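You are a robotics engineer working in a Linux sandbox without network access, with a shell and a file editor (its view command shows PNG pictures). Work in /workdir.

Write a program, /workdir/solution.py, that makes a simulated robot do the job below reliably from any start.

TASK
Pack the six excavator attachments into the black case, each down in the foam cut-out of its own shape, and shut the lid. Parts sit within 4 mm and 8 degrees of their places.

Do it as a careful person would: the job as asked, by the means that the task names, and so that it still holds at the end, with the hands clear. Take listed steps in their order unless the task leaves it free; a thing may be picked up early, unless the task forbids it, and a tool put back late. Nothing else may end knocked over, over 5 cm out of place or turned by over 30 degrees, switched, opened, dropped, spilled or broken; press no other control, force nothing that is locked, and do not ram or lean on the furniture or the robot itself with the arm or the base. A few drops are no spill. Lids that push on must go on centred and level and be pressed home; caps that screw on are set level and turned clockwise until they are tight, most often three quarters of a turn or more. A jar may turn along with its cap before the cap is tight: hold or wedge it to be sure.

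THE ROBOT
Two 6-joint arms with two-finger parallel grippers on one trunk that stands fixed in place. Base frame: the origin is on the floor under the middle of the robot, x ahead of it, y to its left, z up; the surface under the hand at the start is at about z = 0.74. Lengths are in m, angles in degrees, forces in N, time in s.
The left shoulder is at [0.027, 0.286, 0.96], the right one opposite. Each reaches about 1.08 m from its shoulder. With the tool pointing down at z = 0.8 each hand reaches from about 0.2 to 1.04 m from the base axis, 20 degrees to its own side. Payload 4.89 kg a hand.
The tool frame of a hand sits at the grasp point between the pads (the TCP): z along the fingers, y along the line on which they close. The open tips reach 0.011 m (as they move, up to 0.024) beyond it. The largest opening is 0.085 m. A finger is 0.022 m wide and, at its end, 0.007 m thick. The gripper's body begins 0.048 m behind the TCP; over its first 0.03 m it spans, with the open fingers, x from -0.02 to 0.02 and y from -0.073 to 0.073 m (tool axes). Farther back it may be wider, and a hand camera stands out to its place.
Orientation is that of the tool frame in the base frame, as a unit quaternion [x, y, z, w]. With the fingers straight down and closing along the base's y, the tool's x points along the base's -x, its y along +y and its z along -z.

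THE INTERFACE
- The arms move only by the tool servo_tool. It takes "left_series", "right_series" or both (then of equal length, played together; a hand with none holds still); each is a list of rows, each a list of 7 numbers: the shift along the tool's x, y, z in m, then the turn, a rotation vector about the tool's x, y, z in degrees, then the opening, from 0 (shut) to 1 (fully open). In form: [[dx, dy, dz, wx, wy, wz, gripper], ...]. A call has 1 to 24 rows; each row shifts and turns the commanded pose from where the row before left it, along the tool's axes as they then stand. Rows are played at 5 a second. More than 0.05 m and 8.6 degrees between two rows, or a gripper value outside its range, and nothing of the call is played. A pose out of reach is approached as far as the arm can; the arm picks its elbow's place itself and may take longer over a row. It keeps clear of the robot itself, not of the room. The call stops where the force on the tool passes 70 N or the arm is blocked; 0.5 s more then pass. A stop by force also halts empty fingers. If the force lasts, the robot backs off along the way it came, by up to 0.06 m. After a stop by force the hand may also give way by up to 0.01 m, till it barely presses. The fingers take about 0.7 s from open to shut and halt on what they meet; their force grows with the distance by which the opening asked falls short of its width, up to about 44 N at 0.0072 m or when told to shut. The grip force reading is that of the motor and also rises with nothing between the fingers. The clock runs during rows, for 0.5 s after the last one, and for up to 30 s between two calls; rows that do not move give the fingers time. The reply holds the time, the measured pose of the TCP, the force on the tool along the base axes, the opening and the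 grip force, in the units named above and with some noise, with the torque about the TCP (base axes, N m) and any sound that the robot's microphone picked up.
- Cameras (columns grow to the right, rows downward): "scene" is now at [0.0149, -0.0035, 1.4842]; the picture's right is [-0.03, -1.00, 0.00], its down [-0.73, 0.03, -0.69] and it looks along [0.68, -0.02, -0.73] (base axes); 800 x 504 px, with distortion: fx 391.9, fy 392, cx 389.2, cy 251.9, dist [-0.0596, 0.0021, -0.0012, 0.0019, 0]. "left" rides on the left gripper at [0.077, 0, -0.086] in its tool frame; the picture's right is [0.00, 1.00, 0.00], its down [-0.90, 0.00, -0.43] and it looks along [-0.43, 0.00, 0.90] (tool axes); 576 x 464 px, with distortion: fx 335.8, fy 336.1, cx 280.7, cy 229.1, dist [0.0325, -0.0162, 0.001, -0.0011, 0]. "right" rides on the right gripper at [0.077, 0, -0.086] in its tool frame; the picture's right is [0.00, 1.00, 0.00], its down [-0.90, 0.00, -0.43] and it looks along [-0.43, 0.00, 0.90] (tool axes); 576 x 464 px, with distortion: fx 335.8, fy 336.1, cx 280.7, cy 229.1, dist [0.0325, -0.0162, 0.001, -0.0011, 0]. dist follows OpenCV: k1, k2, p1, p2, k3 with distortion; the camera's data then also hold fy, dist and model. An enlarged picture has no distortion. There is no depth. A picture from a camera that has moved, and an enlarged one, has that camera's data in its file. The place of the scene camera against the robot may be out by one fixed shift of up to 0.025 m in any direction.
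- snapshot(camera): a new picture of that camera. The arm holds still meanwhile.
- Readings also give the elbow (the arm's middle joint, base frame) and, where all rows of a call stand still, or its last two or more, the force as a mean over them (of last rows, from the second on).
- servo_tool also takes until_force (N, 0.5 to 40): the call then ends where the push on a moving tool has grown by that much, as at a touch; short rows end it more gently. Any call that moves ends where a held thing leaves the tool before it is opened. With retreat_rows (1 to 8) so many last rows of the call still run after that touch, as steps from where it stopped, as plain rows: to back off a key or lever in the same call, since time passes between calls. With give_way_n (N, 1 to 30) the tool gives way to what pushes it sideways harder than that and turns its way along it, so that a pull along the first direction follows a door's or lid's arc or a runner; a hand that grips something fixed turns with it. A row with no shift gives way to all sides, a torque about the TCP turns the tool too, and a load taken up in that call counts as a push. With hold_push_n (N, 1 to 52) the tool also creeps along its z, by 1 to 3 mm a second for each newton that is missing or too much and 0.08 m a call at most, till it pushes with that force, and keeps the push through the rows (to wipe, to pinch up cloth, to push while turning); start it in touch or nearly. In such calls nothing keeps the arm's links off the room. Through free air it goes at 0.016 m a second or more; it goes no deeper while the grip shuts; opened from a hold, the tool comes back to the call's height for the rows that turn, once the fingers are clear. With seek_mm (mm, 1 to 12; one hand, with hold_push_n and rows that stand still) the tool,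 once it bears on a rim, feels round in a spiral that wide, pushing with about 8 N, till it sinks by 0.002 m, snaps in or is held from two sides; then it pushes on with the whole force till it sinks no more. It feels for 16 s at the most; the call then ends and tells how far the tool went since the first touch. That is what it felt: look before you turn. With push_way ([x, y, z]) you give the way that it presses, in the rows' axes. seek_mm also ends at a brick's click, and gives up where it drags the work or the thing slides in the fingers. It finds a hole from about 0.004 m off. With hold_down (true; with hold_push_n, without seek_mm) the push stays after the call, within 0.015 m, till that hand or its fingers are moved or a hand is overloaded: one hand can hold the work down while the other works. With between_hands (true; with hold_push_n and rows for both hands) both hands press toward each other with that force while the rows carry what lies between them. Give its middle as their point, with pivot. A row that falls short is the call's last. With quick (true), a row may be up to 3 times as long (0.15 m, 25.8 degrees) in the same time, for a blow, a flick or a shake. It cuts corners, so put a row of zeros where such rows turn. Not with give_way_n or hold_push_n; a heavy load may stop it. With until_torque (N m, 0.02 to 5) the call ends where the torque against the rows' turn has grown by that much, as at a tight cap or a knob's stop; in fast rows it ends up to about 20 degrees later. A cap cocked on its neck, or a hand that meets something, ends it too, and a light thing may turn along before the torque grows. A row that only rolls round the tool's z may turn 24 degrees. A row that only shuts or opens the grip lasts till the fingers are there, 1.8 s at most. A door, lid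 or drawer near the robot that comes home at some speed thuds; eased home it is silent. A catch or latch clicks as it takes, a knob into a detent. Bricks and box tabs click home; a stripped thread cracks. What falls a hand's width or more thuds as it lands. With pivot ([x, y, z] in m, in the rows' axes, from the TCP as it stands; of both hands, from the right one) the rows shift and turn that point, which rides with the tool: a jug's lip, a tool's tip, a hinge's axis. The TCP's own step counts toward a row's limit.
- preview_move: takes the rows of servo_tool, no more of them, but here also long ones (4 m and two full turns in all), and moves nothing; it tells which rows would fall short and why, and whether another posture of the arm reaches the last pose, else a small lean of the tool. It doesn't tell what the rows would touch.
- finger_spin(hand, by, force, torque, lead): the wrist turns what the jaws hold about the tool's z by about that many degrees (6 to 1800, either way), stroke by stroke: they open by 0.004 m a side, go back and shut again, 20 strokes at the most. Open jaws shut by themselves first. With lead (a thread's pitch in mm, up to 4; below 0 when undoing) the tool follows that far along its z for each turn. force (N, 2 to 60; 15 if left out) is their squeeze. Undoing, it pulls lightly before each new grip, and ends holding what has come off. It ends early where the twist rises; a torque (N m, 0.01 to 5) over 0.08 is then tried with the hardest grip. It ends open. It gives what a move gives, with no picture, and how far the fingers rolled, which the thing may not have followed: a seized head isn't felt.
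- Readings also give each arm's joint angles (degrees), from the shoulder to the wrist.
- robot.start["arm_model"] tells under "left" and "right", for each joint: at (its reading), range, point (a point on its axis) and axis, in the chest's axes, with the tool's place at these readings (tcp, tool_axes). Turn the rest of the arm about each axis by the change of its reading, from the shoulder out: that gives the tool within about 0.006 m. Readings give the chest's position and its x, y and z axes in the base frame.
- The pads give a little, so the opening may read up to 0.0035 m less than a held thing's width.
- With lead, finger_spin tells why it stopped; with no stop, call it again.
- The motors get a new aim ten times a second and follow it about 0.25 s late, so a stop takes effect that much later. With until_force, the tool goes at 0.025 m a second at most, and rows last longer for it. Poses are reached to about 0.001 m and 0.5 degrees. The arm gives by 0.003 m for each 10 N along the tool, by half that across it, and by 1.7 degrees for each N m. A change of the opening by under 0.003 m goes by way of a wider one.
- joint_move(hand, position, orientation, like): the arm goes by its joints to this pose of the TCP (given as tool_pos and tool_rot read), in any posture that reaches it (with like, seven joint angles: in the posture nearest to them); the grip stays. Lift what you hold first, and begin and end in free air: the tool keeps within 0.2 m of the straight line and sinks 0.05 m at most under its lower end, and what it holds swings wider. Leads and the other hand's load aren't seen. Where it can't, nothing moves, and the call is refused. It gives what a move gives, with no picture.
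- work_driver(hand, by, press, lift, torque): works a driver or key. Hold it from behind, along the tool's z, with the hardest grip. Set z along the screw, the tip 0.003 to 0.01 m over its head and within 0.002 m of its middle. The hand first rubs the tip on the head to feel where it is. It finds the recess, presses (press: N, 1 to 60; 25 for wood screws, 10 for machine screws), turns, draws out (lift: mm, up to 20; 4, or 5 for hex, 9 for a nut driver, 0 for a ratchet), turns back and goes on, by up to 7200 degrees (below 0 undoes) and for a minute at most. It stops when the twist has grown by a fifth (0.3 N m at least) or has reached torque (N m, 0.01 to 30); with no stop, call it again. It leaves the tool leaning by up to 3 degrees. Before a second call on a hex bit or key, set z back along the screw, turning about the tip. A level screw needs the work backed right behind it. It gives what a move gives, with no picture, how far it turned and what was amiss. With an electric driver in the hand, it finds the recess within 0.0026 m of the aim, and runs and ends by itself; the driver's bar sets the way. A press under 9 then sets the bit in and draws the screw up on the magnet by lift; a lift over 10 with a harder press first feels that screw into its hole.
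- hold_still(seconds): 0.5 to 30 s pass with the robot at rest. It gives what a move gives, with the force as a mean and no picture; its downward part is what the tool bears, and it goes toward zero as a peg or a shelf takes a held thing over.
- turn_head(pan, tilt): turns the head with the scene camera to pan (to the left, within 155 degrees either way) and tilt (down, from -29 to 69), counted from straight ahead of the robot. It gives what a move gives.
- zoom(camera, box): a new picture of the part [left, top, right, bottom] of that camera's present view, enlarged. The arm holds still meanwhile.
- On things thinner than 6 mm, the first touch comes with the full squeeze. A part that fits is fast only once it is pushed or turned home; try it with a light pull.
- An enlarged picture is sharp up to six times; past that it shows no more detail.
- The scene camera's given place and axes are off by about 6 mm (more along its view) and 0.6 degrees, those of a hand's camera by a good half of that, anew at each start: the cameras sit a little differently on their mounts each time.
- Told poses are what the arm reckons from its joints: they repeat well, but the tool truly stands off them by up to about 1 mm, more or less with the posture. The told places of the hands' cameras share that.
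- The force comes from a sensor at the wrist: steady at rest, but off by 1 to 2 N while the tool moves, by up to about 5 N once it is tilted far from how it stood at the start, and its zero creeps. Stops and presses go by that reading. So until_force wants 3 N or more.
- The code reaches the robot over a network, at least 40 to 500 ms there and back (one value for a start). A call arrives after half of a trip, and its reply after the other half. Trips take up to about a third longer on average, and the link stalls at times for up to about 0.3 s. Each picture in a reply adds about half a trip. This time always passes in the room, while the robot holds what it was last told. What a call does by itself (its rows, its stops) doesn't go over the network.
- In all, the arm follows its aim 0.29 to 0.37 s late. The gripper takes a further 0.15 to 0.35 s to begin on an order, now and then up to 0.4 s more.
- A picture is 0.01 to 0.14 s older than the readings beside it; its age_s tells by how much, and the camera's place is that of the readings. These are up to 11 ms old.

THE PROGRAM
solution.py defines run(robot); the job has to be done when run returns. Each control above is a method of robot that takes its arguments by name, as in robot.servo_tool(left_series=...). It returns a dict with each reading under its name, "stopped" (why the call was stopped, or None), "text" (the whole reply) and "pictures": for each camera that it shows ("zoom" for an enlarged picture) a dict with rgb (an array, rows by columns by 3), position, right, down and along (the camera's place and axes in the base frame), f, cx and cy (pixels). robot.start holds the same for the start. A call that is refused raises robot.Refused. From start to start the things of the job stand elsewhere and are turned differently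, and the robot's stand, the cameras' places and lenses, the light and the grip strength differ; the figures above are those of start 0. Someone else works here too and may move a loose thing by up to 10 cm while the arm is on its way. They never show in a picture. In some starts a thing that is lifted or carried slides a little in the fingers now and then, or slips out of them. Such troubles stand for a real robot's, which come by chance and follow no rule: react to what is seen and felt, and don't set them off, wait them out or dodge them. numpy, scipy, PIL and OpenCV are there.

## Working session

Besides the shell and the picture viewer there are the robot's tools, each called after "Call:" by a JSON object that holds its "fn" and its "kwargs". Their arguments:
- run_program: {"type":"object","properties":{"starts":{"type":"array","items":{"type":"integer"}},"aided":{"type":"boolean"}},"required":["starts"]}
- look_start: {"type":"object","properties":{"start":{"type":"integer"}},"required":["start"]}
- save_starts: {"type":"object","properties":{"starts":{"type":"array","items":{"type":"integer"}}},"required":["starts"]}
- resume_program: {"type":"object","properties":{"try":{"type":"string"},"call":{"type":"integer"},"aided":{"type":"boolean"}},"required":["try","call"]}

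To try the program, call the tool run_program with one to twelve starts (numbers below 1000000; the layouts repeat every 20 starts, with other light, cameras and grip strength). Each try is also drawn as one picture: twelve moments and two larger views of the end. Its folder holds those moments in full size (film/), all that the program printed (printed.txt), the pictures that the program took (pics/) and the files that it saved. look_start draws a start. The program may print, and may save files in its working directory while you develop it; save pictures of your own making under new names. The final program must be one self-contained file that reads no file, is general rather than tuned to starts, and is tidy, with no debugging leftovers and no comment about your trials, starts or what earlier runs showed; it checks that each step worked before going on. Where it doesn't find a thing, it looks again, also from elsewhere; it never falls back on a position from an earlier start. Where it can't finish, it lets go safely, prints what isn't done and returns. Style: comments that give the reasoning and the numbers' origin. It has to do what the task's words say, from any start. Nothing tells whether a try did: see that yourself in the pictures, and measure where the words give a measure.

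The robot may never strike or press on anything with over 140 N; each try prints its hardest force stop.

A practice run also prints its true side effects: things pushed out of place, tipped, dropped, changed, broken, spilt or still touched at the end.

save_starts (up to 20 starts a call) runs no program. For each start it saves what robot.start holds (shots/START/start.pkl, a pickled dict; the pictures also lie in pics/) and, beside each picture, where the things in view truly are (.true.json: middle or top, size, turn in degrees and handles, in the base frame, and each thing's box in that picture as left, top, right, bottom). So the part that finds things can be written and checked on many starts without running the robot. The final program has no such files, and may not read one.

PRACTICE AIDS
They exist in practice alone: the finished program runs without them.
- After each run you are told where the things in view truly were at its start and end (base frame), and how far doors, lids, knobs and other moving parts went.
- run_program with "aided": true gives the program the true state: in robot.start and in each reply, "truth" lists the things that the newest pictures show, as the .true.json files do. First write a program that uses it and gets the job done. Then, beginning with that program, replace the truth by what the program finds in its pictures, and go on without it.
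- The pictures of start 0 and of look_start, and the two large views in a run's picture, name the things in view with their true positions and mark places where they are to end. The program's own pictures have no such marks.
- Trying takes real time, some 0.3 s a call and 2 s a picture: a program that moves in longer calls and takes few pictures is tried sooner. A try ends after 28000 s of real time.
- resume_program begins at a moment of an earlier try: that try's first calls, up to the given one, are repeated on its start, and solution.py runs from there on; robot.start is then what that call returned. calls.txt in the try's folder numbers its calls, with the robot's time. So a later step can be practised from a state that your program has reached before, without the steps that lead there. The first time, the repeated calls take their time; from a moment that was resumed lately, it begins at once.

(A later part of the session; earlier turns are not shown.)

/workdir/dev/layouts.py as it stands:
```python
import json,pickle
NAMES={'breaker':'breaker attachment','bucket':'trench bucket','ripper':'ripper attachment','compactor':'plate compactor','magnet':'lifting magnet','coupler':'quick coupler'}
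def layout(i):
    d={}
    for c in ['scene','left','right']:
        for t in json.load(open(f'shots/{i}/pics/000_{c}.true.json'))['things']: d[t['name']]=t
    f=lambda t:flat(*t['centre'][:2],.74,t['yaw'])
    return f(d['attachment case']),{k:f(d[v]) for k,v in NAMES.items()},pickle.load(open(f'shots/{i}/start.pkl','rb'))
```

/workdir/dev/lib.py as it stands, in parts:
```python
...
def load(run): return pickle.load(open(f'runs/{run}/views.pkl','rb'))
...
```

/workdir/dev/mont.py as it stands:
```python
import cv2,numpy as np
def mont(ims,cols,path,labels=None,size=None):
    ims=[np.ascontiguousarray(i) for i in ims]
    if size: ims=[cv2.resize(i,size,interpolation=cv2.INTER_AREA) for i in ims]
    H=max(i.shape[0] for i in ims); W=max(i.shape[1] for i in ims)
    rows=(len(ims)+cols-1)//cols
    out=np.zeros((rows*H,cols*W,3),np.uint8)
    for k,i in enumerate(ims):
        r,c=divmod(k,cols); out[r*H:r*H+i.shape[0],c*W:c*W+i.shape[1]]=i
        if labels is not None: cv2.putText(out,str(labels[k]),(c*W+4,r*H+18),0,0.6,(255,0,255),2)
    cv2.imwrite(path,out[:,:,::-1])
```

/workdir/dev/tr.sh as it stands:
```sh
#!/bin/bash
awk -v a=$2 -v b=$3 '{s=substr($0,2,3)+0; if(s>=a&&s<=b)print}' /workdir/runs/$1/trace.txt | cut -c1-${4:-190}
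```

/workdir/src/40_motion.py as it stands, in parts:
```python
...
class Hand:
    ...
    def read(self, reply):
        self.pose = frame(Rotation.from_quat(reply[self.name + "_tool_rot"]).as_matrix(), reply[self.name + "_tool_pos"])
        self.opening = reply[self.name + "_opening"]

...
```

Call:
{"fn": "run_program", "kwargs": {"starts": [0,3,6,9,13,18], "aided": true}}

```text
start 0: the program ran to its end; ended at 718 s after 316 calls; force stops 0; side effects: none; picture: runs/014_start0/film.png
truly, at the start (base frame, m): attachment case middle [0.805, -0.058, 0.756], turned 0.0 degrees; breaker attachment middle [0.778, 0.246, 0.756], turned 75.0 degrees; trench bucket middle [0.799, -0.251, 0.757], turned 126.0 degrees; ripper attachment middle [0.56, -0.097, 0.756], turned 175.0 degrees; plate compactor middle [0.654, -0.376, 0.763], turned 134.0 degrees; lifting magnet middle [0.679, 0.134, 0.762], turned 49.0 degrees; quick coupler middle [0.562, 0.28, 0.756], turned 0.0 degrees; attachment case lid middle [0.805, 0.098, 0.874], turned to 100.0 degrees (shut 0.0, open 100.0)
truly, at the end (base frame, m): attachment case middle [0.805, -0.058, 0.756], turned 0.0 degrees; breaker attachment middle [0.745, -0.005, 0.768], turned 0.0 degrees; trench bucket middle [0.886, -0.009, 0.769], turned -1.0 degrees; ripper attachment middle [0.596, -0.217, 0.763], turned 58.0 degrees; plate compactor middle [0.777, -0.103, 0.775], turned 90.0 degrees; lifting magnet middle [0.845, -0.113, 0.774], turned 81.0 degrees; quick coupler middle [0.919, -0.105, 0.768], turned 90.0 degrees; blue elbow middle [0.565, 0.614, 0.766], turned -90.0 degrees; relief valve middle [0.57, 0.656, 0.767], turned -90.0 degrees; pressure gauge middle [0.57,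 0.702, 0.766], turned -90.0 degrees; electric cross screwdriver middle [0.759, 0.698, 0.899], turned -90.0 degrees; fitting block middle [0.57, 0.68, 0.751], turned -90.0 degrees; cross screwdriver middle [0.76, 0.614, 0.841], turned -90.0 degrees; red elbow middle [0.565, 0.746, 0.766], turned -90.0 degrees
truly, parts that move: attachment case lid turns from 0 (shut) to 100 (open) degrees: 100 at the start, 100 to 100 on the way, 100 at the end
[38] DROP compactor [ -62. -110.   48.] -> [ -61. -136.   37.] tilt 38
[39] Setback: the compactor slipped out
[82] DROP breaker [-170.   26.   48.] -> [-174.   23.   39.] tilt 22
[83] Setback: the breaker slipped out
[146] DROP ripper [-171.  -33.   51.] -> [-191.  -46.   23.] tilt 90
[147] Setback: the ripper slipped out
[173] Setback: the ripper is not where it was
[257] Setback: the ripper is not where it was
[282] Setback: the ripper is not where it was
[307] Setback: the ripper is not where it was
[312] Setback: the ripper is not where it was
[315] Setback: the tries are used up
[316] Not done: the ripper is not packed; the lid is not shut.
real 1000 cpu 160

start 3: the program ran to its end; ended at 640 s after 265 calls; force stops 0; side effects: none; picture: runs/014_start3/film.png
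truly, at the start (base frame, m): attachment case middle [0.655, 0.03, 0.756], turned -59.0 degrees; breaker attachment middle [0.583, 0.345, 0.756], turned 56.0 degrees; trench bucket middle [0.451, -0.335, 0.757], turned -92.0 degrees; ripper attachment middle [0.722, -0.249, 0.756], turned 75.0 degrees; plate compactor middle [0.55, -0.218, 0.763], turned 60.0 degrees; lifting magnet middle [0.475, 0.327, 0.762], turned -101.0 degrees; quick coupler middle [0.52, 0.488, 0.756], turned 54.0 degrees; attachment case lid middle [0.788, 0.109, 0.874], turned to 100.0 degrees (shut 0.0, open 100.0); cross screwdriver middle [0.66, 0.664, 0.841], turned -90.0 degrees
truly, at the end (base frame, m): attachment case middle [0.655, 0.03, 0.756], turned -59.0 degrees; breaker attachment middle [0.669, 0.108, 0.768], turned -59.0 degrees; lifting magnet middle [0.628, -0.033, 0.774], turned -136.0 degrees; quick coupler middle [0.673, -0.092, 0.768], turned 31.0 degrees; cross screwdriver middle [0.66, 0.664, 0.841], turned -90.0 degrees; electric cross screwdriver middle [0.659, 0.748, 0.899], turned -90.0 degrees; blue elbow middle [0.465, 0.664, 0.766], turned -90.0 degrees; relief valve middle [0.47, 0.706, 0.767], turned -90.0 degrees; way bar (green end pushed in: it drives in; red: o middle [0.654, 0.748, 0.848], slid to 0.005 (shut -0.005, open 0.005); pressure gauge middle [0.47, 0.752, 0.766], turned -90.0 degrees; fitting block middle [0.47, 0.73, 0.751], turned -90.0 degrees; bracket screw middle [0.55, 0.74, 0.76], turned -90.0 degrees
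truly, parts that move: attachment case lid turns from 0 (shut) to 100 (open) degrees: 100 at the start, -0 to 100 on the way, -0 at the end; way bar (green end pushed in: it drives in; red: o slides from -5 (shut) to 5 (open) mm: 5 at the start, 5 to 5 on the way, 5 at the end; electric cross screwdriver shaft turns from 0 (shut) to 360 (open) degrees: 0 at the start, 0 to 0 on the way, 0 at the end
[54] DROP breaker [-133.   14.   47.] -> [-167.   10.   41.] tilt 24
[55] Setback: the breaker slipped out
[98] Setback: the bucket slipped out
[116] DROP bucket [109. -46.  45.] -> [110. -47.  46.] tilt 2
[117] Setback: the bucket slipped out
[157] DROP ripper [ 135. -121.   48.] -> [  88. -174.   16.] tilt 179
[158] Setback: the ripper slipped out
[265] All six parts are packed and the lid is shut.
real 833 cpu 106

start 6: the program ran to its end; ended at 2955 s after 1189 calls; force stops 0; side effects: kit ripper on the floor; picture: runs/014_start6/film.png
truly, at the start (base frame, m): attachment case middle [0.699, -0.108, 0.756], turned -90.0 degrees; breaker attachment middle [0.71, 0.116, 0.756], turned 167.0 degrees; trench bucket middle [0.886, -0.372, 0.757], turned 97.0 degrees; ripper attachment middle [0.639, -0.36, 0.756], turned 109.0 degrees; plate compactor middle [0.689, -0.484, 0.763], turned 136.0 degrees; lifting magnet middle [0.705, 0.21, 0.762], turned 28.0 degrees; quick coupler middle [0.669, 0.346, 0.756], turned 24.0 degrees; attachment case lid middle [0.854, -0.11, 0.874], turned to 100.0 degrees (shut 0.0, open 100.0)
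truly, at the end (base frame, m): attachment case middle [0.699, -0.108, 0.756], turned -90.0 degrees; breaker attachment middle [0.752, -0.048, 0.768], turned -91.0 degrees; trench bucket middle [0.747, -0.189, 0.769], turned -90.0 degrees; ripper attachment middle [0.461, 0.27, 0.019], turned 91.0 degrees; plate compactor middle [0.654, -0.082, 0.775], turned 179.0 degrees; lifting magnet middle [0.644, -0.148, 0.774], turned -4.0 degrees; quick coupler middle [0.651, -0.223, 0.768], turned 0.0 degrees; relief valve middle [0.62, 0.556, 0.767], turned -90.0 degrees; pressure gauge middle [0.62, 0.602, 0.766], turned -90.0 degrees; blue elbow middle [0.615, 0.514, 0.766], turned -90.0 degrees; red elbow middle [0.615, 0.646, 0.766], turned -90.0 degrees; fitting block middle [0.62, 0.58, 0.751], turned -90.0 degrees
truly, parts that move: attachment case lid turns from 0 (shut) to 100 (open) degrees: 100 at the start, 100 to 100 on the way, 100 at the end; way bar (green end pushed in: it drives in; red: o slides from -5 (shut) to 5 (open) mm: 5 at the start, 5 to 5 on the way, 5 at the end; electric cross screwdriver shaft turns from 0 (shut) to 360 (open) degrees: 0 at the start, 0 to 0 on the way, 0 at the end
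[36] DROP compactor [137. -34.  46.] -> [133. -23.  54.] tilt 7
[37] Setback: the compactor slipped out
[71] DROP breaker [-103.   46.   48.] -> [-99.  48.  45.] tilt 3
[72] Setback: the breaker slipped out
[128] DROP ripper [  23. -115.   70.] -> [-378. -240. -721.] tilt 90
[129] Setback: the ripper slipped out
[1188] Setback: the tries are used up
[1189] Not done: the ripper is not packed; the lid is not shut.
real 3809 cpu 516

start 9: the program ran to its end; ended at 455 s after 199 calls; force stops 0; side effects: none; picture: runs/014_start9/film.png
truly, at the start (base frame, m): attachment case middle [0.699, 0.153, 0.756], turned -64.0 degrees; breaker attachment middle [0.79, 0.469, 0.756], turned -67.0 degrees; trench bucket middle [0.686, -0.097, 0.757], turned -84.0 degrees; ripper attachment middle [0.59, -0.112, 0.756], turned -100.0 degrees; plate compactor middle [0.651, -0.256, 0.763], turned -77.0 degrees; lifting magnet middle [0.63, 0.403, 0.762], turned 79.0 degrees; quick coupler middle [0.645, 0.506, 0.756], turned 69.0 degrees; attachment case lid middle [0.838, 0.222, 0.874], turned to 100.0 degrees (shut 0.0, open 100.0); cross screwdriver middle [0.76, 0.714, 0.841], turned -90.0 degrees; blue elbow middle [0.565, 0.714, 0.766], turned -90.0 degrees; relief valve middle [0.57, 0.756, 0.767], turned -90.0 degrees
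truly, at the end (base frame, m): attachment case middle [0.699, 0.153, 0.756], turned -64.0 degrees; breaker attachment middle [0.719, 0.23, 0.768], turned -63.0 degrees; lifting magnet middle [0.668, 0.093, 0.774], turned 49.0 degrees; quick coupler middle [0.708, 0.03, 0.768], turned 26.0 degrees; blue elbow middle [0.565, 0.714, 0.766], turned -90.0 degrees
truly, parts that move: attachment case lid turns from 0 (shut) to 100 (open) degrees: 100 at the start, -0 to 100 on the way, -0 at the end; way bar (green end pushed in: it drives in; red: o slides from -5 (shut) to 5 (open) mm: 5 at the start, 5 to 5 on the way, 5 at the end
[55] DROP breaker [-105.   49.   57.] -> [-93.  50.  35.] tilt 14
[56] Setback: the breaker slipped out
[89] DROP bucket [146.  -5.  47.] -> [142.  -4.  49.] tilt 5
[90] Setback: the bucket slipped out
[199] All six parts are packed and the lid is shut.
real 591 cpu 41

start 13: the program ran to its end; ended at 604 s after 235 calls; force stops 0; side effects: none; picture: runs/014_start13/film.png
truly, at the start (base frame, m): attachment case middle [0.705, -0.038, 0.756], turned -107.0 degrees; breaker attachment middle [0.766, 0.25, 0.756], turned 64.0 degrees; trench bucket middle [0.644, -0.288, 0.757], turned 0.0 degrees; ripper attachment middle [0.777, -0.301, 0.756], turned -45.0 degrees; plate compactor middle [0.724, -0.394, 0.763], turned -2.0 degrees; lifting magnet middle [0.737, 0.409, 0.762], turned 111.0 degrees; quick coupler middle [0.615, 0.255, 0.756], turned 94.0 degrees; attachment case lid middle [0.854, -0.083, 0.874], turned to 100.0 degrees (shut 0.0, open 100.0)
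truly, at the end (base frame, m): attachment case middle [0.705, -0.038, 0.756], turned -107.0 degrees; breaker attachment middle [0.772, 0.006, 0.768], turned -107.0 degrees; trench bucket middle [0.728, -0.128, 0.769], turned -107.0 degrees; ripper attachment middle [0.697, 0.065, 0.768], turned -17.0 degrees; lifting magnet middle [0.64, -0.061, 0.774], turned 73.0 degrees; quick coupler middle [0.627, -0.133, 0.768], turned -16.0 degrees; blue elbow middle [0.565, 0.614, 0.766], turned -90.0 degrees; relief valve middle [0.57, 0.656, 0.767], turned -90.0 degrees; pressure gauge middle [0.57, 0.702, 0.766], turned -90.0 degrees; electric cross screwdriver middle [0.759, 0.698, 0.899], turned -90.0 degrees; fitting block middle [0.57, 0.68, 0.751], turned -90.0 degrees; cross screwdriver middle [0.76, 0.614, 0.841], turned -90.0 degrees; red elbow middle [0.565, 0.746, 0.766], turned -90.0 degrees
truly, parts that move: attachment case lid turns from 0 (shut) to 100 (open) degrees: 100 at the start, -0 to 100 on the way, -0 at the end; way bar (green end pushed in: it drives in; red: o slides from -5 (shut) to 5 (open) mm: 5 at the start, 5 to 5 on the way, 5 at the end
[56] DROP breaker [-156.   -5.   47.] -> [-169.   -4.   41.] tilt 24
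[57] Setback: the breaker slipped out
[102] DROP bucket [141.  17.  49.] -> [138.   7.  48.] tilt 5
[103] Setback: the bucket slipped out
[146] DROP ripper [53. 31. 69.] -> [20. 37. 51.] tilt 25
[147] Setback: the ripper slipped out
[235] All six parts are packed and the lid is shut.
real 777 cpu 109

start 18: the program ran to its end; ended at 4711 s after 1961 calls; force stops 0; side effects: kit breaker on the floor; picture: runs/014_start18/film.png
truly, at the start (base frame, m): attachment case middle [0.642, -0.082, 0.756], turned -7.0 degrees; breaker attachment middle [0.711, 0.181, 0.756], turned -160.0 degrees; trench bucket middle [0.658, -0.334, 0.757], turned 54.0 degrees; ripper attachment middle [0.518, -0.272, 0.756], turned -162.0 degrees; plate compactor middle [0.516, -0.456, 0.763], turned -105.0 degrees; lifting magnet middle [0.543, 0.132, 0.762], turned -66.0 degrees; quick coupler middle [0.571, 0.256, 0.756], turned 26.0 degrees; attachment case lid middle [0.663, 0.072, 0.874], turned to 100.0 degrees (shut 0.0, open 100.0)
truly, at the end (base frame, m): attachment case middle [0.642, -0.082, 0.756], turned -7.0 degrees; breaker attachment middle [0.111, -0.3, 0.016], turned 48.0 degrees; trench bucket middle [0.73, -0.044, 0.769], turned -7.0 degrees; ripper attachment middle [0.194, 0.056, 0.062], turned 50.0 degrees; plate compactor middle [0.61, -0.123, 0.775], turned 82.0 degrees; lifting magnet middle [0.676, -0.143, 0.774], turned 70.0 degrees; quick coupler middle [0.75, -0.144, 0.768], turned 83.0 degrees; electric cross screwdriver middle [0.709, 0.598, 0.899], turned -90.0 degrees; relief valve middle [0.52, 0.556, 0.767], turned -90.0 degrees; pressure gauge middle [0.52, 0.602, 0.766], turned -90.0 degrees; blue elbow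 middle [0.515, 0.514, 0.766], turned -90.0 degrees; red elbow middle [0.515, 0.646, 0.766], turned -90.0 degrees; cross screwdriver middle [0.71, 0.514, 0.841], turned -90.0 degrees; fitting block middle [0.52, 0.58, 0.751], turned -90.0 degrees; way bar (green end pushed in: it drives in; red: o middle [0.704, 0.598, 0.848], slid to 0.005 (shut -0.005, open 0.005); bracket screw middle [0.6, 0.63, 0.76], turned -90.0 degrees
truly, parts that move: attachment case lid turns from 0 (shut) to 100 (open) degrees: 100 at the start, 100 to 100 on the way, 100 at the end; way bar (green end pushed in: it drives in; red: o slides from -5 (shut) to 5 (open) mm: 5 at the start, 5 to 5 on the way, 5 at the end; electric cross screwdriver shaft turns from 0 (shut) to 360 (open) degrees: 0 at the start, 0 to 0 on the way, 0 at the end
[59] DROP breaker [-171.   25.   48.] -> [-499. -285. -724.] tilt 0
[60] Setback: the breaker slipped out
[416] DROP bucket [ 70. -36.  45.] -> [ 71. -33.  45.] tilt 0
[417] Setback: the bucket slipped out
[497] DROP ripper [-111. -107.   48.] -> [-463.   79. -678.] tilt 0
[498] Setback: the ripper slipped out
[1959] Setback: the tries are used up
[1961] Not done: the breaker is not packed; the ripper is not packed; the lid is not shut.
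real 6507 cpu 722
```

```bash
cd /workdir && dev/tr.sh 014_start0 146 200 210 | grep -v -e "servo" ; echo; dev/tr.sh 014_start18 54 60 200; dev/tr.sh 014_start18 491 498 200;  dev/tr.sh 014_start6 122 129 200
```

```text
[146  294.9] view 41 right
[146  294.9] PRINT DROP ripper [-171.  -33.   51.] -> [-191.  -46.   23.] tilt 90
[147  296.2] PRINT Setback: the ripper slipped out
[150  302.6] view 42 right
[150  302.6]   fit best_fit foam sup 0.85 n 1473 (803.9 -58.4 740.1 yaw -0.4 tilt 0.0) moved [-1.0 -1.0 0.0 0.0 -0.0 0.0]
[150  302.6]   fit best_fit foam sup 0.18 n 976 (694.9 26.3 749.6 yaw 34.3 tilt 0.5) moved [1.4 -5.0 9.5 0.5 -0.0 -1.4]
[150  302.6]   fit best_fit foam sup 0.15 n 1242 (751.0 -24.9 735.7 yaw -20.7 tilt 1.0) moved [-4.7 4.2 -4.4 0.5 -0.9 -0.3]
[150  302.6]   follow [0.0 0.0 0.0 0.0 -0.0 0.0] n 4 sup 0.85
[150  302.6]   fit seated compactor sup 0.78 n 706 (776.6 -103.5 752.9 yaw 89.8 tilt 0.6) moved [-0.2 0.1 0.6 0.4 -0.4 0.2]
[150  302.6]   fit seated compactor sup 0.79 n 706 (776.5 -103.5 752.3 yaw 89.9 tilt 0.0) moved [-0.2 0.1 0.0 0.0 -0.0 0.3]
[150  302.6] SEATED compactor [-0.2 0.1 0.0 0.0 -0.0 0.3] ([0.777, -0.103, 0.775], 90.0, 0, None) goal (776.6 -103.3 752.3 yaw 89.6 tilt 0.0)
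[150  302.6]   fit seated breaker sup 0.80 n 597 (744.8 -6.1 752.5 yaw -0.5 tilt 0.2) moved [0.3 -0.1 0.2 0.1 0.2 -0.1]
[150  302.6]   fit seated breaker sup 0.80 n 595 (744.6 -6.0 752.3 yaw -0.6 tilt 0.0) moved [0.2 0.1 0.0 0.0 0.0 -0.2]
[150  302.6] SEATED breaker [0.2 0.1 0.0 0.0 0.0 -0.2] ([0.745, -0.005, 0.768], 0.0, 0, None) goal (744.4 -6.0 752.3 yaw -0.4 tilt 0.0)
[150  302.6]   fit seated bucket sup 0.86 n 368 (884.9 -10.3 753.7 yaw -0.8 tilt 0.4) moved [1.0 -0.5 1.4 0.3 0.0 -0.4]
[150  302.6]   fit seated bucket sup 0.86 n 361 (884.8 -9.4 752.4 yaw -0.9 tilt 0.0) moved [0.8 0.4 0.0 0.0 0.0 -0.6]
[150  302.6] SEATED bucket [0.8 0.4 0.0 0.0 0.0 -0.6] ([0.886, -0.009, 0.769], -1.0, 0, None) goal (883.9 -9.8 752.3 yaw -0.4 tilt 0.0)
[150  302.6]   fit seated ripper sup 0.24 n 611 (709.0 -98.1 750.9 yaw 87.5 tilt 3.3) moved [-1.4 -0.4 -1.4 -0.8 3.2 -2.2]
[150  302.6] SEATED ripper False ([0.613, -0.103, 0.763], 117.0, 90, None) goal (708.6 -96.7 752.3 yaw 89.6 tilt 0.0)
[151  302.6] view 43 scene
[151  302.6]   sight 43 ripper (605.1 -96.9 750.8 yaw 130.1 tilt 14.1) 1.04/0.56 ([0.613, -0.103, 0.763], 117.0, 90, None)
[153  307.2] view 44 right
[155  311.2] view 45 right
[157  315.4] view 46 right
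[157  315.4] INSPECT ripper [ 0.613 -0.111] ('(627.4 -95.9 763.0 yaw 116.9 tilt 89.6)', 90, [613.0, -103.0, 763.0]) ([0.613, -0.103, 0.763], 117.0, 90, None)
[157  315.4] CHOOSE ripper ('right', 'T129 w31 to 43', 29.0, '(613.5 -104.7 774.1 yaw 116.8 tilt 18.9)', '(620.0 -240.0 788.7 yaw 77.0 tilt 58.0)', True)
[160  340.2] view 47 right
[160  340.2]   AGAIN ripper ('(627.7 -96.2 763.0 yaw 116.9 tilt 90.0)', 90, [613.0, -104.0, 763.0]) ([0.613, -0.103, 0.763], 117.0, 90, None)
[160  340.2] CHOOSE ripper ('right', 'T129 w31 to 43', 27.3, '(614.0 -105.0 774.2 yaw 116.9 tilt 18.4)', '(620.0 -240.0 788.7 yaw 77.0 tilt 58.0)', True)
[163  345.7] view 48 right
[163  345.7]   fit take ripper sup 0.85 n 526 (627.5 -95.9 763.6 yaw 116.9 tilt 89.9) moved [0.3 -0.6 0.1 0.2 0.1 0.3]
[169  361.3] CHOOSE ripper ('right', 0, 2.6, '(604.3 -254.1 782.6 yaw -117.9 tilt 5.0)', '(703.5 -128.7 794.8 yaw -90.4 tilt 5.0)', False)
[173  370.2] view 49 right
[173  370.2] PRINT Setback: the ripper is not where it was
[175  374.1] view 50 right
[175  374.1]   fit best_fit foam sup 0.85 n 1428 (804.2 -58.4 740.5 yaw -0.4 tilt 0.2) moved [-0.7 -0.9 0.4 0.2 -0.1 -0.0]
[175  374.1]   fit best_fit foam sup 0.14 n 1005 (686.3 -51.0 741.8 yaw -7.4 tilt 0.4) moved [-1.7 0.2 1.7 -0.4 0.3 1.0]
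[175  374.1]   fit best_fit foam sup 0.16 n 1427 (795.3 -75.2 742.2 yaw 11.7 tilt 1.2) moved [-0.5 0.4 2.1 0.3 1.2 0.1]
[175  374.1]   follow [0.3 0.1 0.4 0.1 -0.1 -0.0] n 4 sup 0.85
[175  374.1]   fit seated compactor sup 0.79 n 738 (776.8 -103.6 753.0 yaw 89.9 tilt 0.5) moved [-0.4 0.0 0.5 0.2 0.6 0.3]
[175  374.1]   fit seated compactor sup 0.77 n 734 (776.7 -103.4 752.6 yaw 89.8 tilt 0.1) moved [-0.1 0.1 0.0 0.0 0.0 0.2]
[175  374.1] SEATED compactor [-0.1 0.1 0.0 0.0 0.0 0.2] ([0.777, -0.103, 0.775], 90.0, 0, None) goal (776.6 -103.3 752.3 yaw 89.6 tilt 0.0)
[175  374.1]   fit seated breaker sup 0.84 n 711 (745.1 -6.1 753.2 yaw -0.6 tilt 0.2) moved [0.4 -0.1 0.5 -0.1 -0.1 -0.2]
[175  374.1]   fit seated breaker sup 0.84 n 708 (744.8 -5.9 752.7 yaw -0.6 tilt 0.1) moved [0.1 0.1 0.0 -0.0 0.0 -0.2]
[175  374.1] SEATED breaker [0.1 0.1 0.0 -0.0 0.0 -0.2] ([0.745, -0.005, 0.768], 0.0, 0, None) goal (744.4 -6.0 752.3 yaw -0.4 tilt 0.0)
[175  374.1]   fit seated bucket sup 0.85 n 372 (884.6 -9.3 753.3 yaw -0.7 tilt 1.0) moved [0.4 0.4 0.5 0.4 0.9 -0.3]
[175  374.1]   fit seated bucket sup 0.85 n 366 (884.9 -9.3 752.8 yaw -1.0 tilt 0.1) moved [0.8 0.5 0.0 0.0 0.0 -0.6]
[175  374.1] SEATED bucket [0.8 0.5 0.0 0.0 0.0 -0.6] ([0.886, -0.009, 0.769], -1.0, 0, None) goal (883.9 -9.8 752.3 yaw -0.4 tilt 0.0)
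[175  374.1]   fit seated ripper sup 0.27 n 576 (709.3 -97.0 753.0 yaw 89.1 tilt 1.7) moved [-0.4 -0.5 0.5 -1.2 -1.0 -0.6]
[175  374.1] SEATED ripper False ([0.586, -0.224, 0.763], 101.0, 90, None) goal (708.6 -96.7 752.3 yaw 89.6 tilt 0.0)
[176  374.1] view 51 scene
[178  379.0] view 52 right
[180  383.0] view 53 right
[182  387.2] view 54 right
[182  387.2] INSPECT ripper [ 0.58  -0.231] ('(601.8 -221.5 763.1 yaw 101.3 tilt 89.6)', 90, [586.0, -225.0, 763.0]) ([0.586, -0.224, 0.763], 101.0, 90, None)
[182  387.2] CHOOSE coupler ('right', 0, 8.7, '(563.5 284.5 781.8 yaw -111.2 tilt 5.2)', '(913.3 -104.1 794.2 yaw -21.5 tilt 5.0)', False)
[186  416.4] view 55 right
[186  416.4]   AGAIN coupler ('(561.9 279.9 739.8 yaw 0.1 tilt 0.2)', 0, [562.0, 280.0, 756.0]) ([0.562, 0.28, 0.756], 0.0, 0, None)
[186  416.4] CHOOSE coupler ('right', 0, 6.6, '(563.9 284.4 781.7 yaw -111.0 tilt 5.2)', '(913.3 -104.1 794.2 yaw -21.5 tilt 5.0)', False)
[189  420.9] view 56 right
[189  420.9]   fit take coupler sup 0.91 n 492 (561.8 280.2 739.9 yaw 0.2 tilt 0.1) moved [-0.1 0.3 0.1 0.1 0.1 0.1]
[197  436.4] view 57 right
[197  436.4]   hold change [-0.9 1.6 -0.9 -0.4 0.1 0.2] n 1 sup 0.85
[197  436.4]   follow [0.1 0.0 0.3 -0.0 -0.0 -0.0] n 1 sup 0.82
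[199  437.9] view 58 right
[199  437.9]   hold change [-0.2 -0.3 0.1 0.1 0.0 -0.2] n 1 sup 0.83
[199  437.9]   follow [-0.1 0.2 0.2 -0.0 -0.0 -0.0] n 1 sup 0.8

[ 54  126.6]    servo left 24 uf None pos [0.5159, 0.2396, 0.8324] F [0.9, 1.0, -4.1] op 0.0341 40.8  
[ 55  131.1]    servo left 19 uf None pos [0.4643, -0.0338, 0.8332] F [0.1, 1.1, -3.8] op 0.0341 40.2  
[ 56  133.2]    servo left 4 uf None pos [0.4643, -0.0337, 0.8332] F [0.1, 1.4, -0.2] op 0.0504 0.0  ['heard: thud']
[ 57  134.3]    servo left 2 uf None pos [0.4646, -0.0339, 0.863] F [0.0, 1.3, -0.7] op 0.0504 0.0  
[ 58  136.4]    servo left 4 uf None pos [0.4647, -0.0339, 0.8632] F [0.1, 1.0, -0.5] op 0.0 33.6  
[ 59  136.4] view 16 left
[ 59  136.4] PRINT DROP breaker [-171.   25.   48.] -> [-499. -285. -724.] tilt 0
[ 60  137.9]    servo left 3 uf None pos [0.4645, -0.0335, 0.903] F [0.1, 1.2, -0.6] op 0.0 32.8  
[ 60  137.9] PRINT Setback: the breaker slipped out
[491 1027.4]    servo right 4 uf None pos [0.5506, -0.2663, 0.7819] F [1.7, 0.7, -0.9] op 0.04 40.6  
[492 1028.9]    servo right 4 uf None pos [0.5503, -0.2662, 0.8016] F [2.3, 0.1, -4.0] op 0.04 40.2  
[493 1033.8]    servo right 17 uf None pos [0.5098, -0.205, 0.8299] F [1.3, 0.3, -3.1] op 0.04 40.3  
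[494 1035.7]    servo right 4 uf None pos [0.5099, -0.205, 0.8298] F [1.1, 0.3, -0.7] op 0.0563 0.1  ['heard: thud']
[495 1036.8]    servo right 2 uf None pos [0.5097, -0.2053, 0.8599] F [1.3, 0.6, -1.1] op 0.0563 0.1  
[496 1038.9]    servo right 4 uf None pos [0.5097, -0.2053, 0.8599] F [1.4, 1.1, -1.6] op 0.0 32.7  
[497 1038.9] view 177 right
[497 1038.9] PRINT DROP ripper [-111. -107.   48.] -> [-463.   79. -678.] tilt 0
[498 1040.4]    servo right 3 uf None pos [0.5095, -0.2051, 0.8993] F [0.9, 0.1, -1.1] op 0.0 32.4  
[498 1040.4] PRINT Setback: the ripper slipped out
[122  246.4]    servo right 4 uf None pos [0.6444, -0.3909, 0.7821] F [-0.5, -0.1, 1.2] op 0.0399 22.6  
[123  248.0]    servo right 4 uf None pos [0.6444, -0.3909, 0.8015] F [-0.8, -0.9, -2.6] op 0.0399 22.6  
[124  252.5]    servo right 12 uf None pos [0.5884, -0.1624, 0.8518] F [-0.1, -1.0, -2.5] op 0.0399 22.7  
[125  254.4]    servo right 4 uf None pos [0.5884, -0.1625, 0.8518] F [0.2, -0.8, -0.2] op 0.0564 0.0  ['heard: thud']
[126  255.6]    servo right 2 uf None pos [0.5882, -0.1627, 0.882] F [0.2, -0.5, 0.0] op 0.0564 0.0  
[127  258.0]    servo right 4 uf None pos [0.5882, -0.1627, 0.882] F [-0.2, -0.6, 0.0] op 0.0 16.7  
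[128  258.0] view 36 right
[128  258.0] PRINT DROP ripper [  23. -115.   70.] -> [-378. -240. -721.] tilt 90
[129  259.5]    servo right 3 uf None pos [0.588, -0.1631, 0.9215] F [0.1, -1.0, -0.7] op 0.0 17.4  
[129  259.5] PRINT Setback: the ripper slipped out
```

```bash
cd /workdir && cat > tmp/v.py <<'EOF'
exec(open('dev/lib.py').read())
ims=[];lab=[]
for run in ('014_start0','014_start6','014_start18'):
    d=load(run)
    for v in d['views']:
        if v.get('drop') in ('ripper',) or (run=='014_start18' and v.get('drop')=='breaker'): ims.append(cv2.imdecode(v['png'],1)); lab.append(run+' '+v['drop'])
    if run!='014_start0': ims.append(cv2.imdecode(d['views'][0]['png'],1)); lab.append(run)
    del d
mont(ims,3,'tmp/v.png',lab,size=(500,400))
EOF
python3 tmp/v.py
```

```text
(no output)
```

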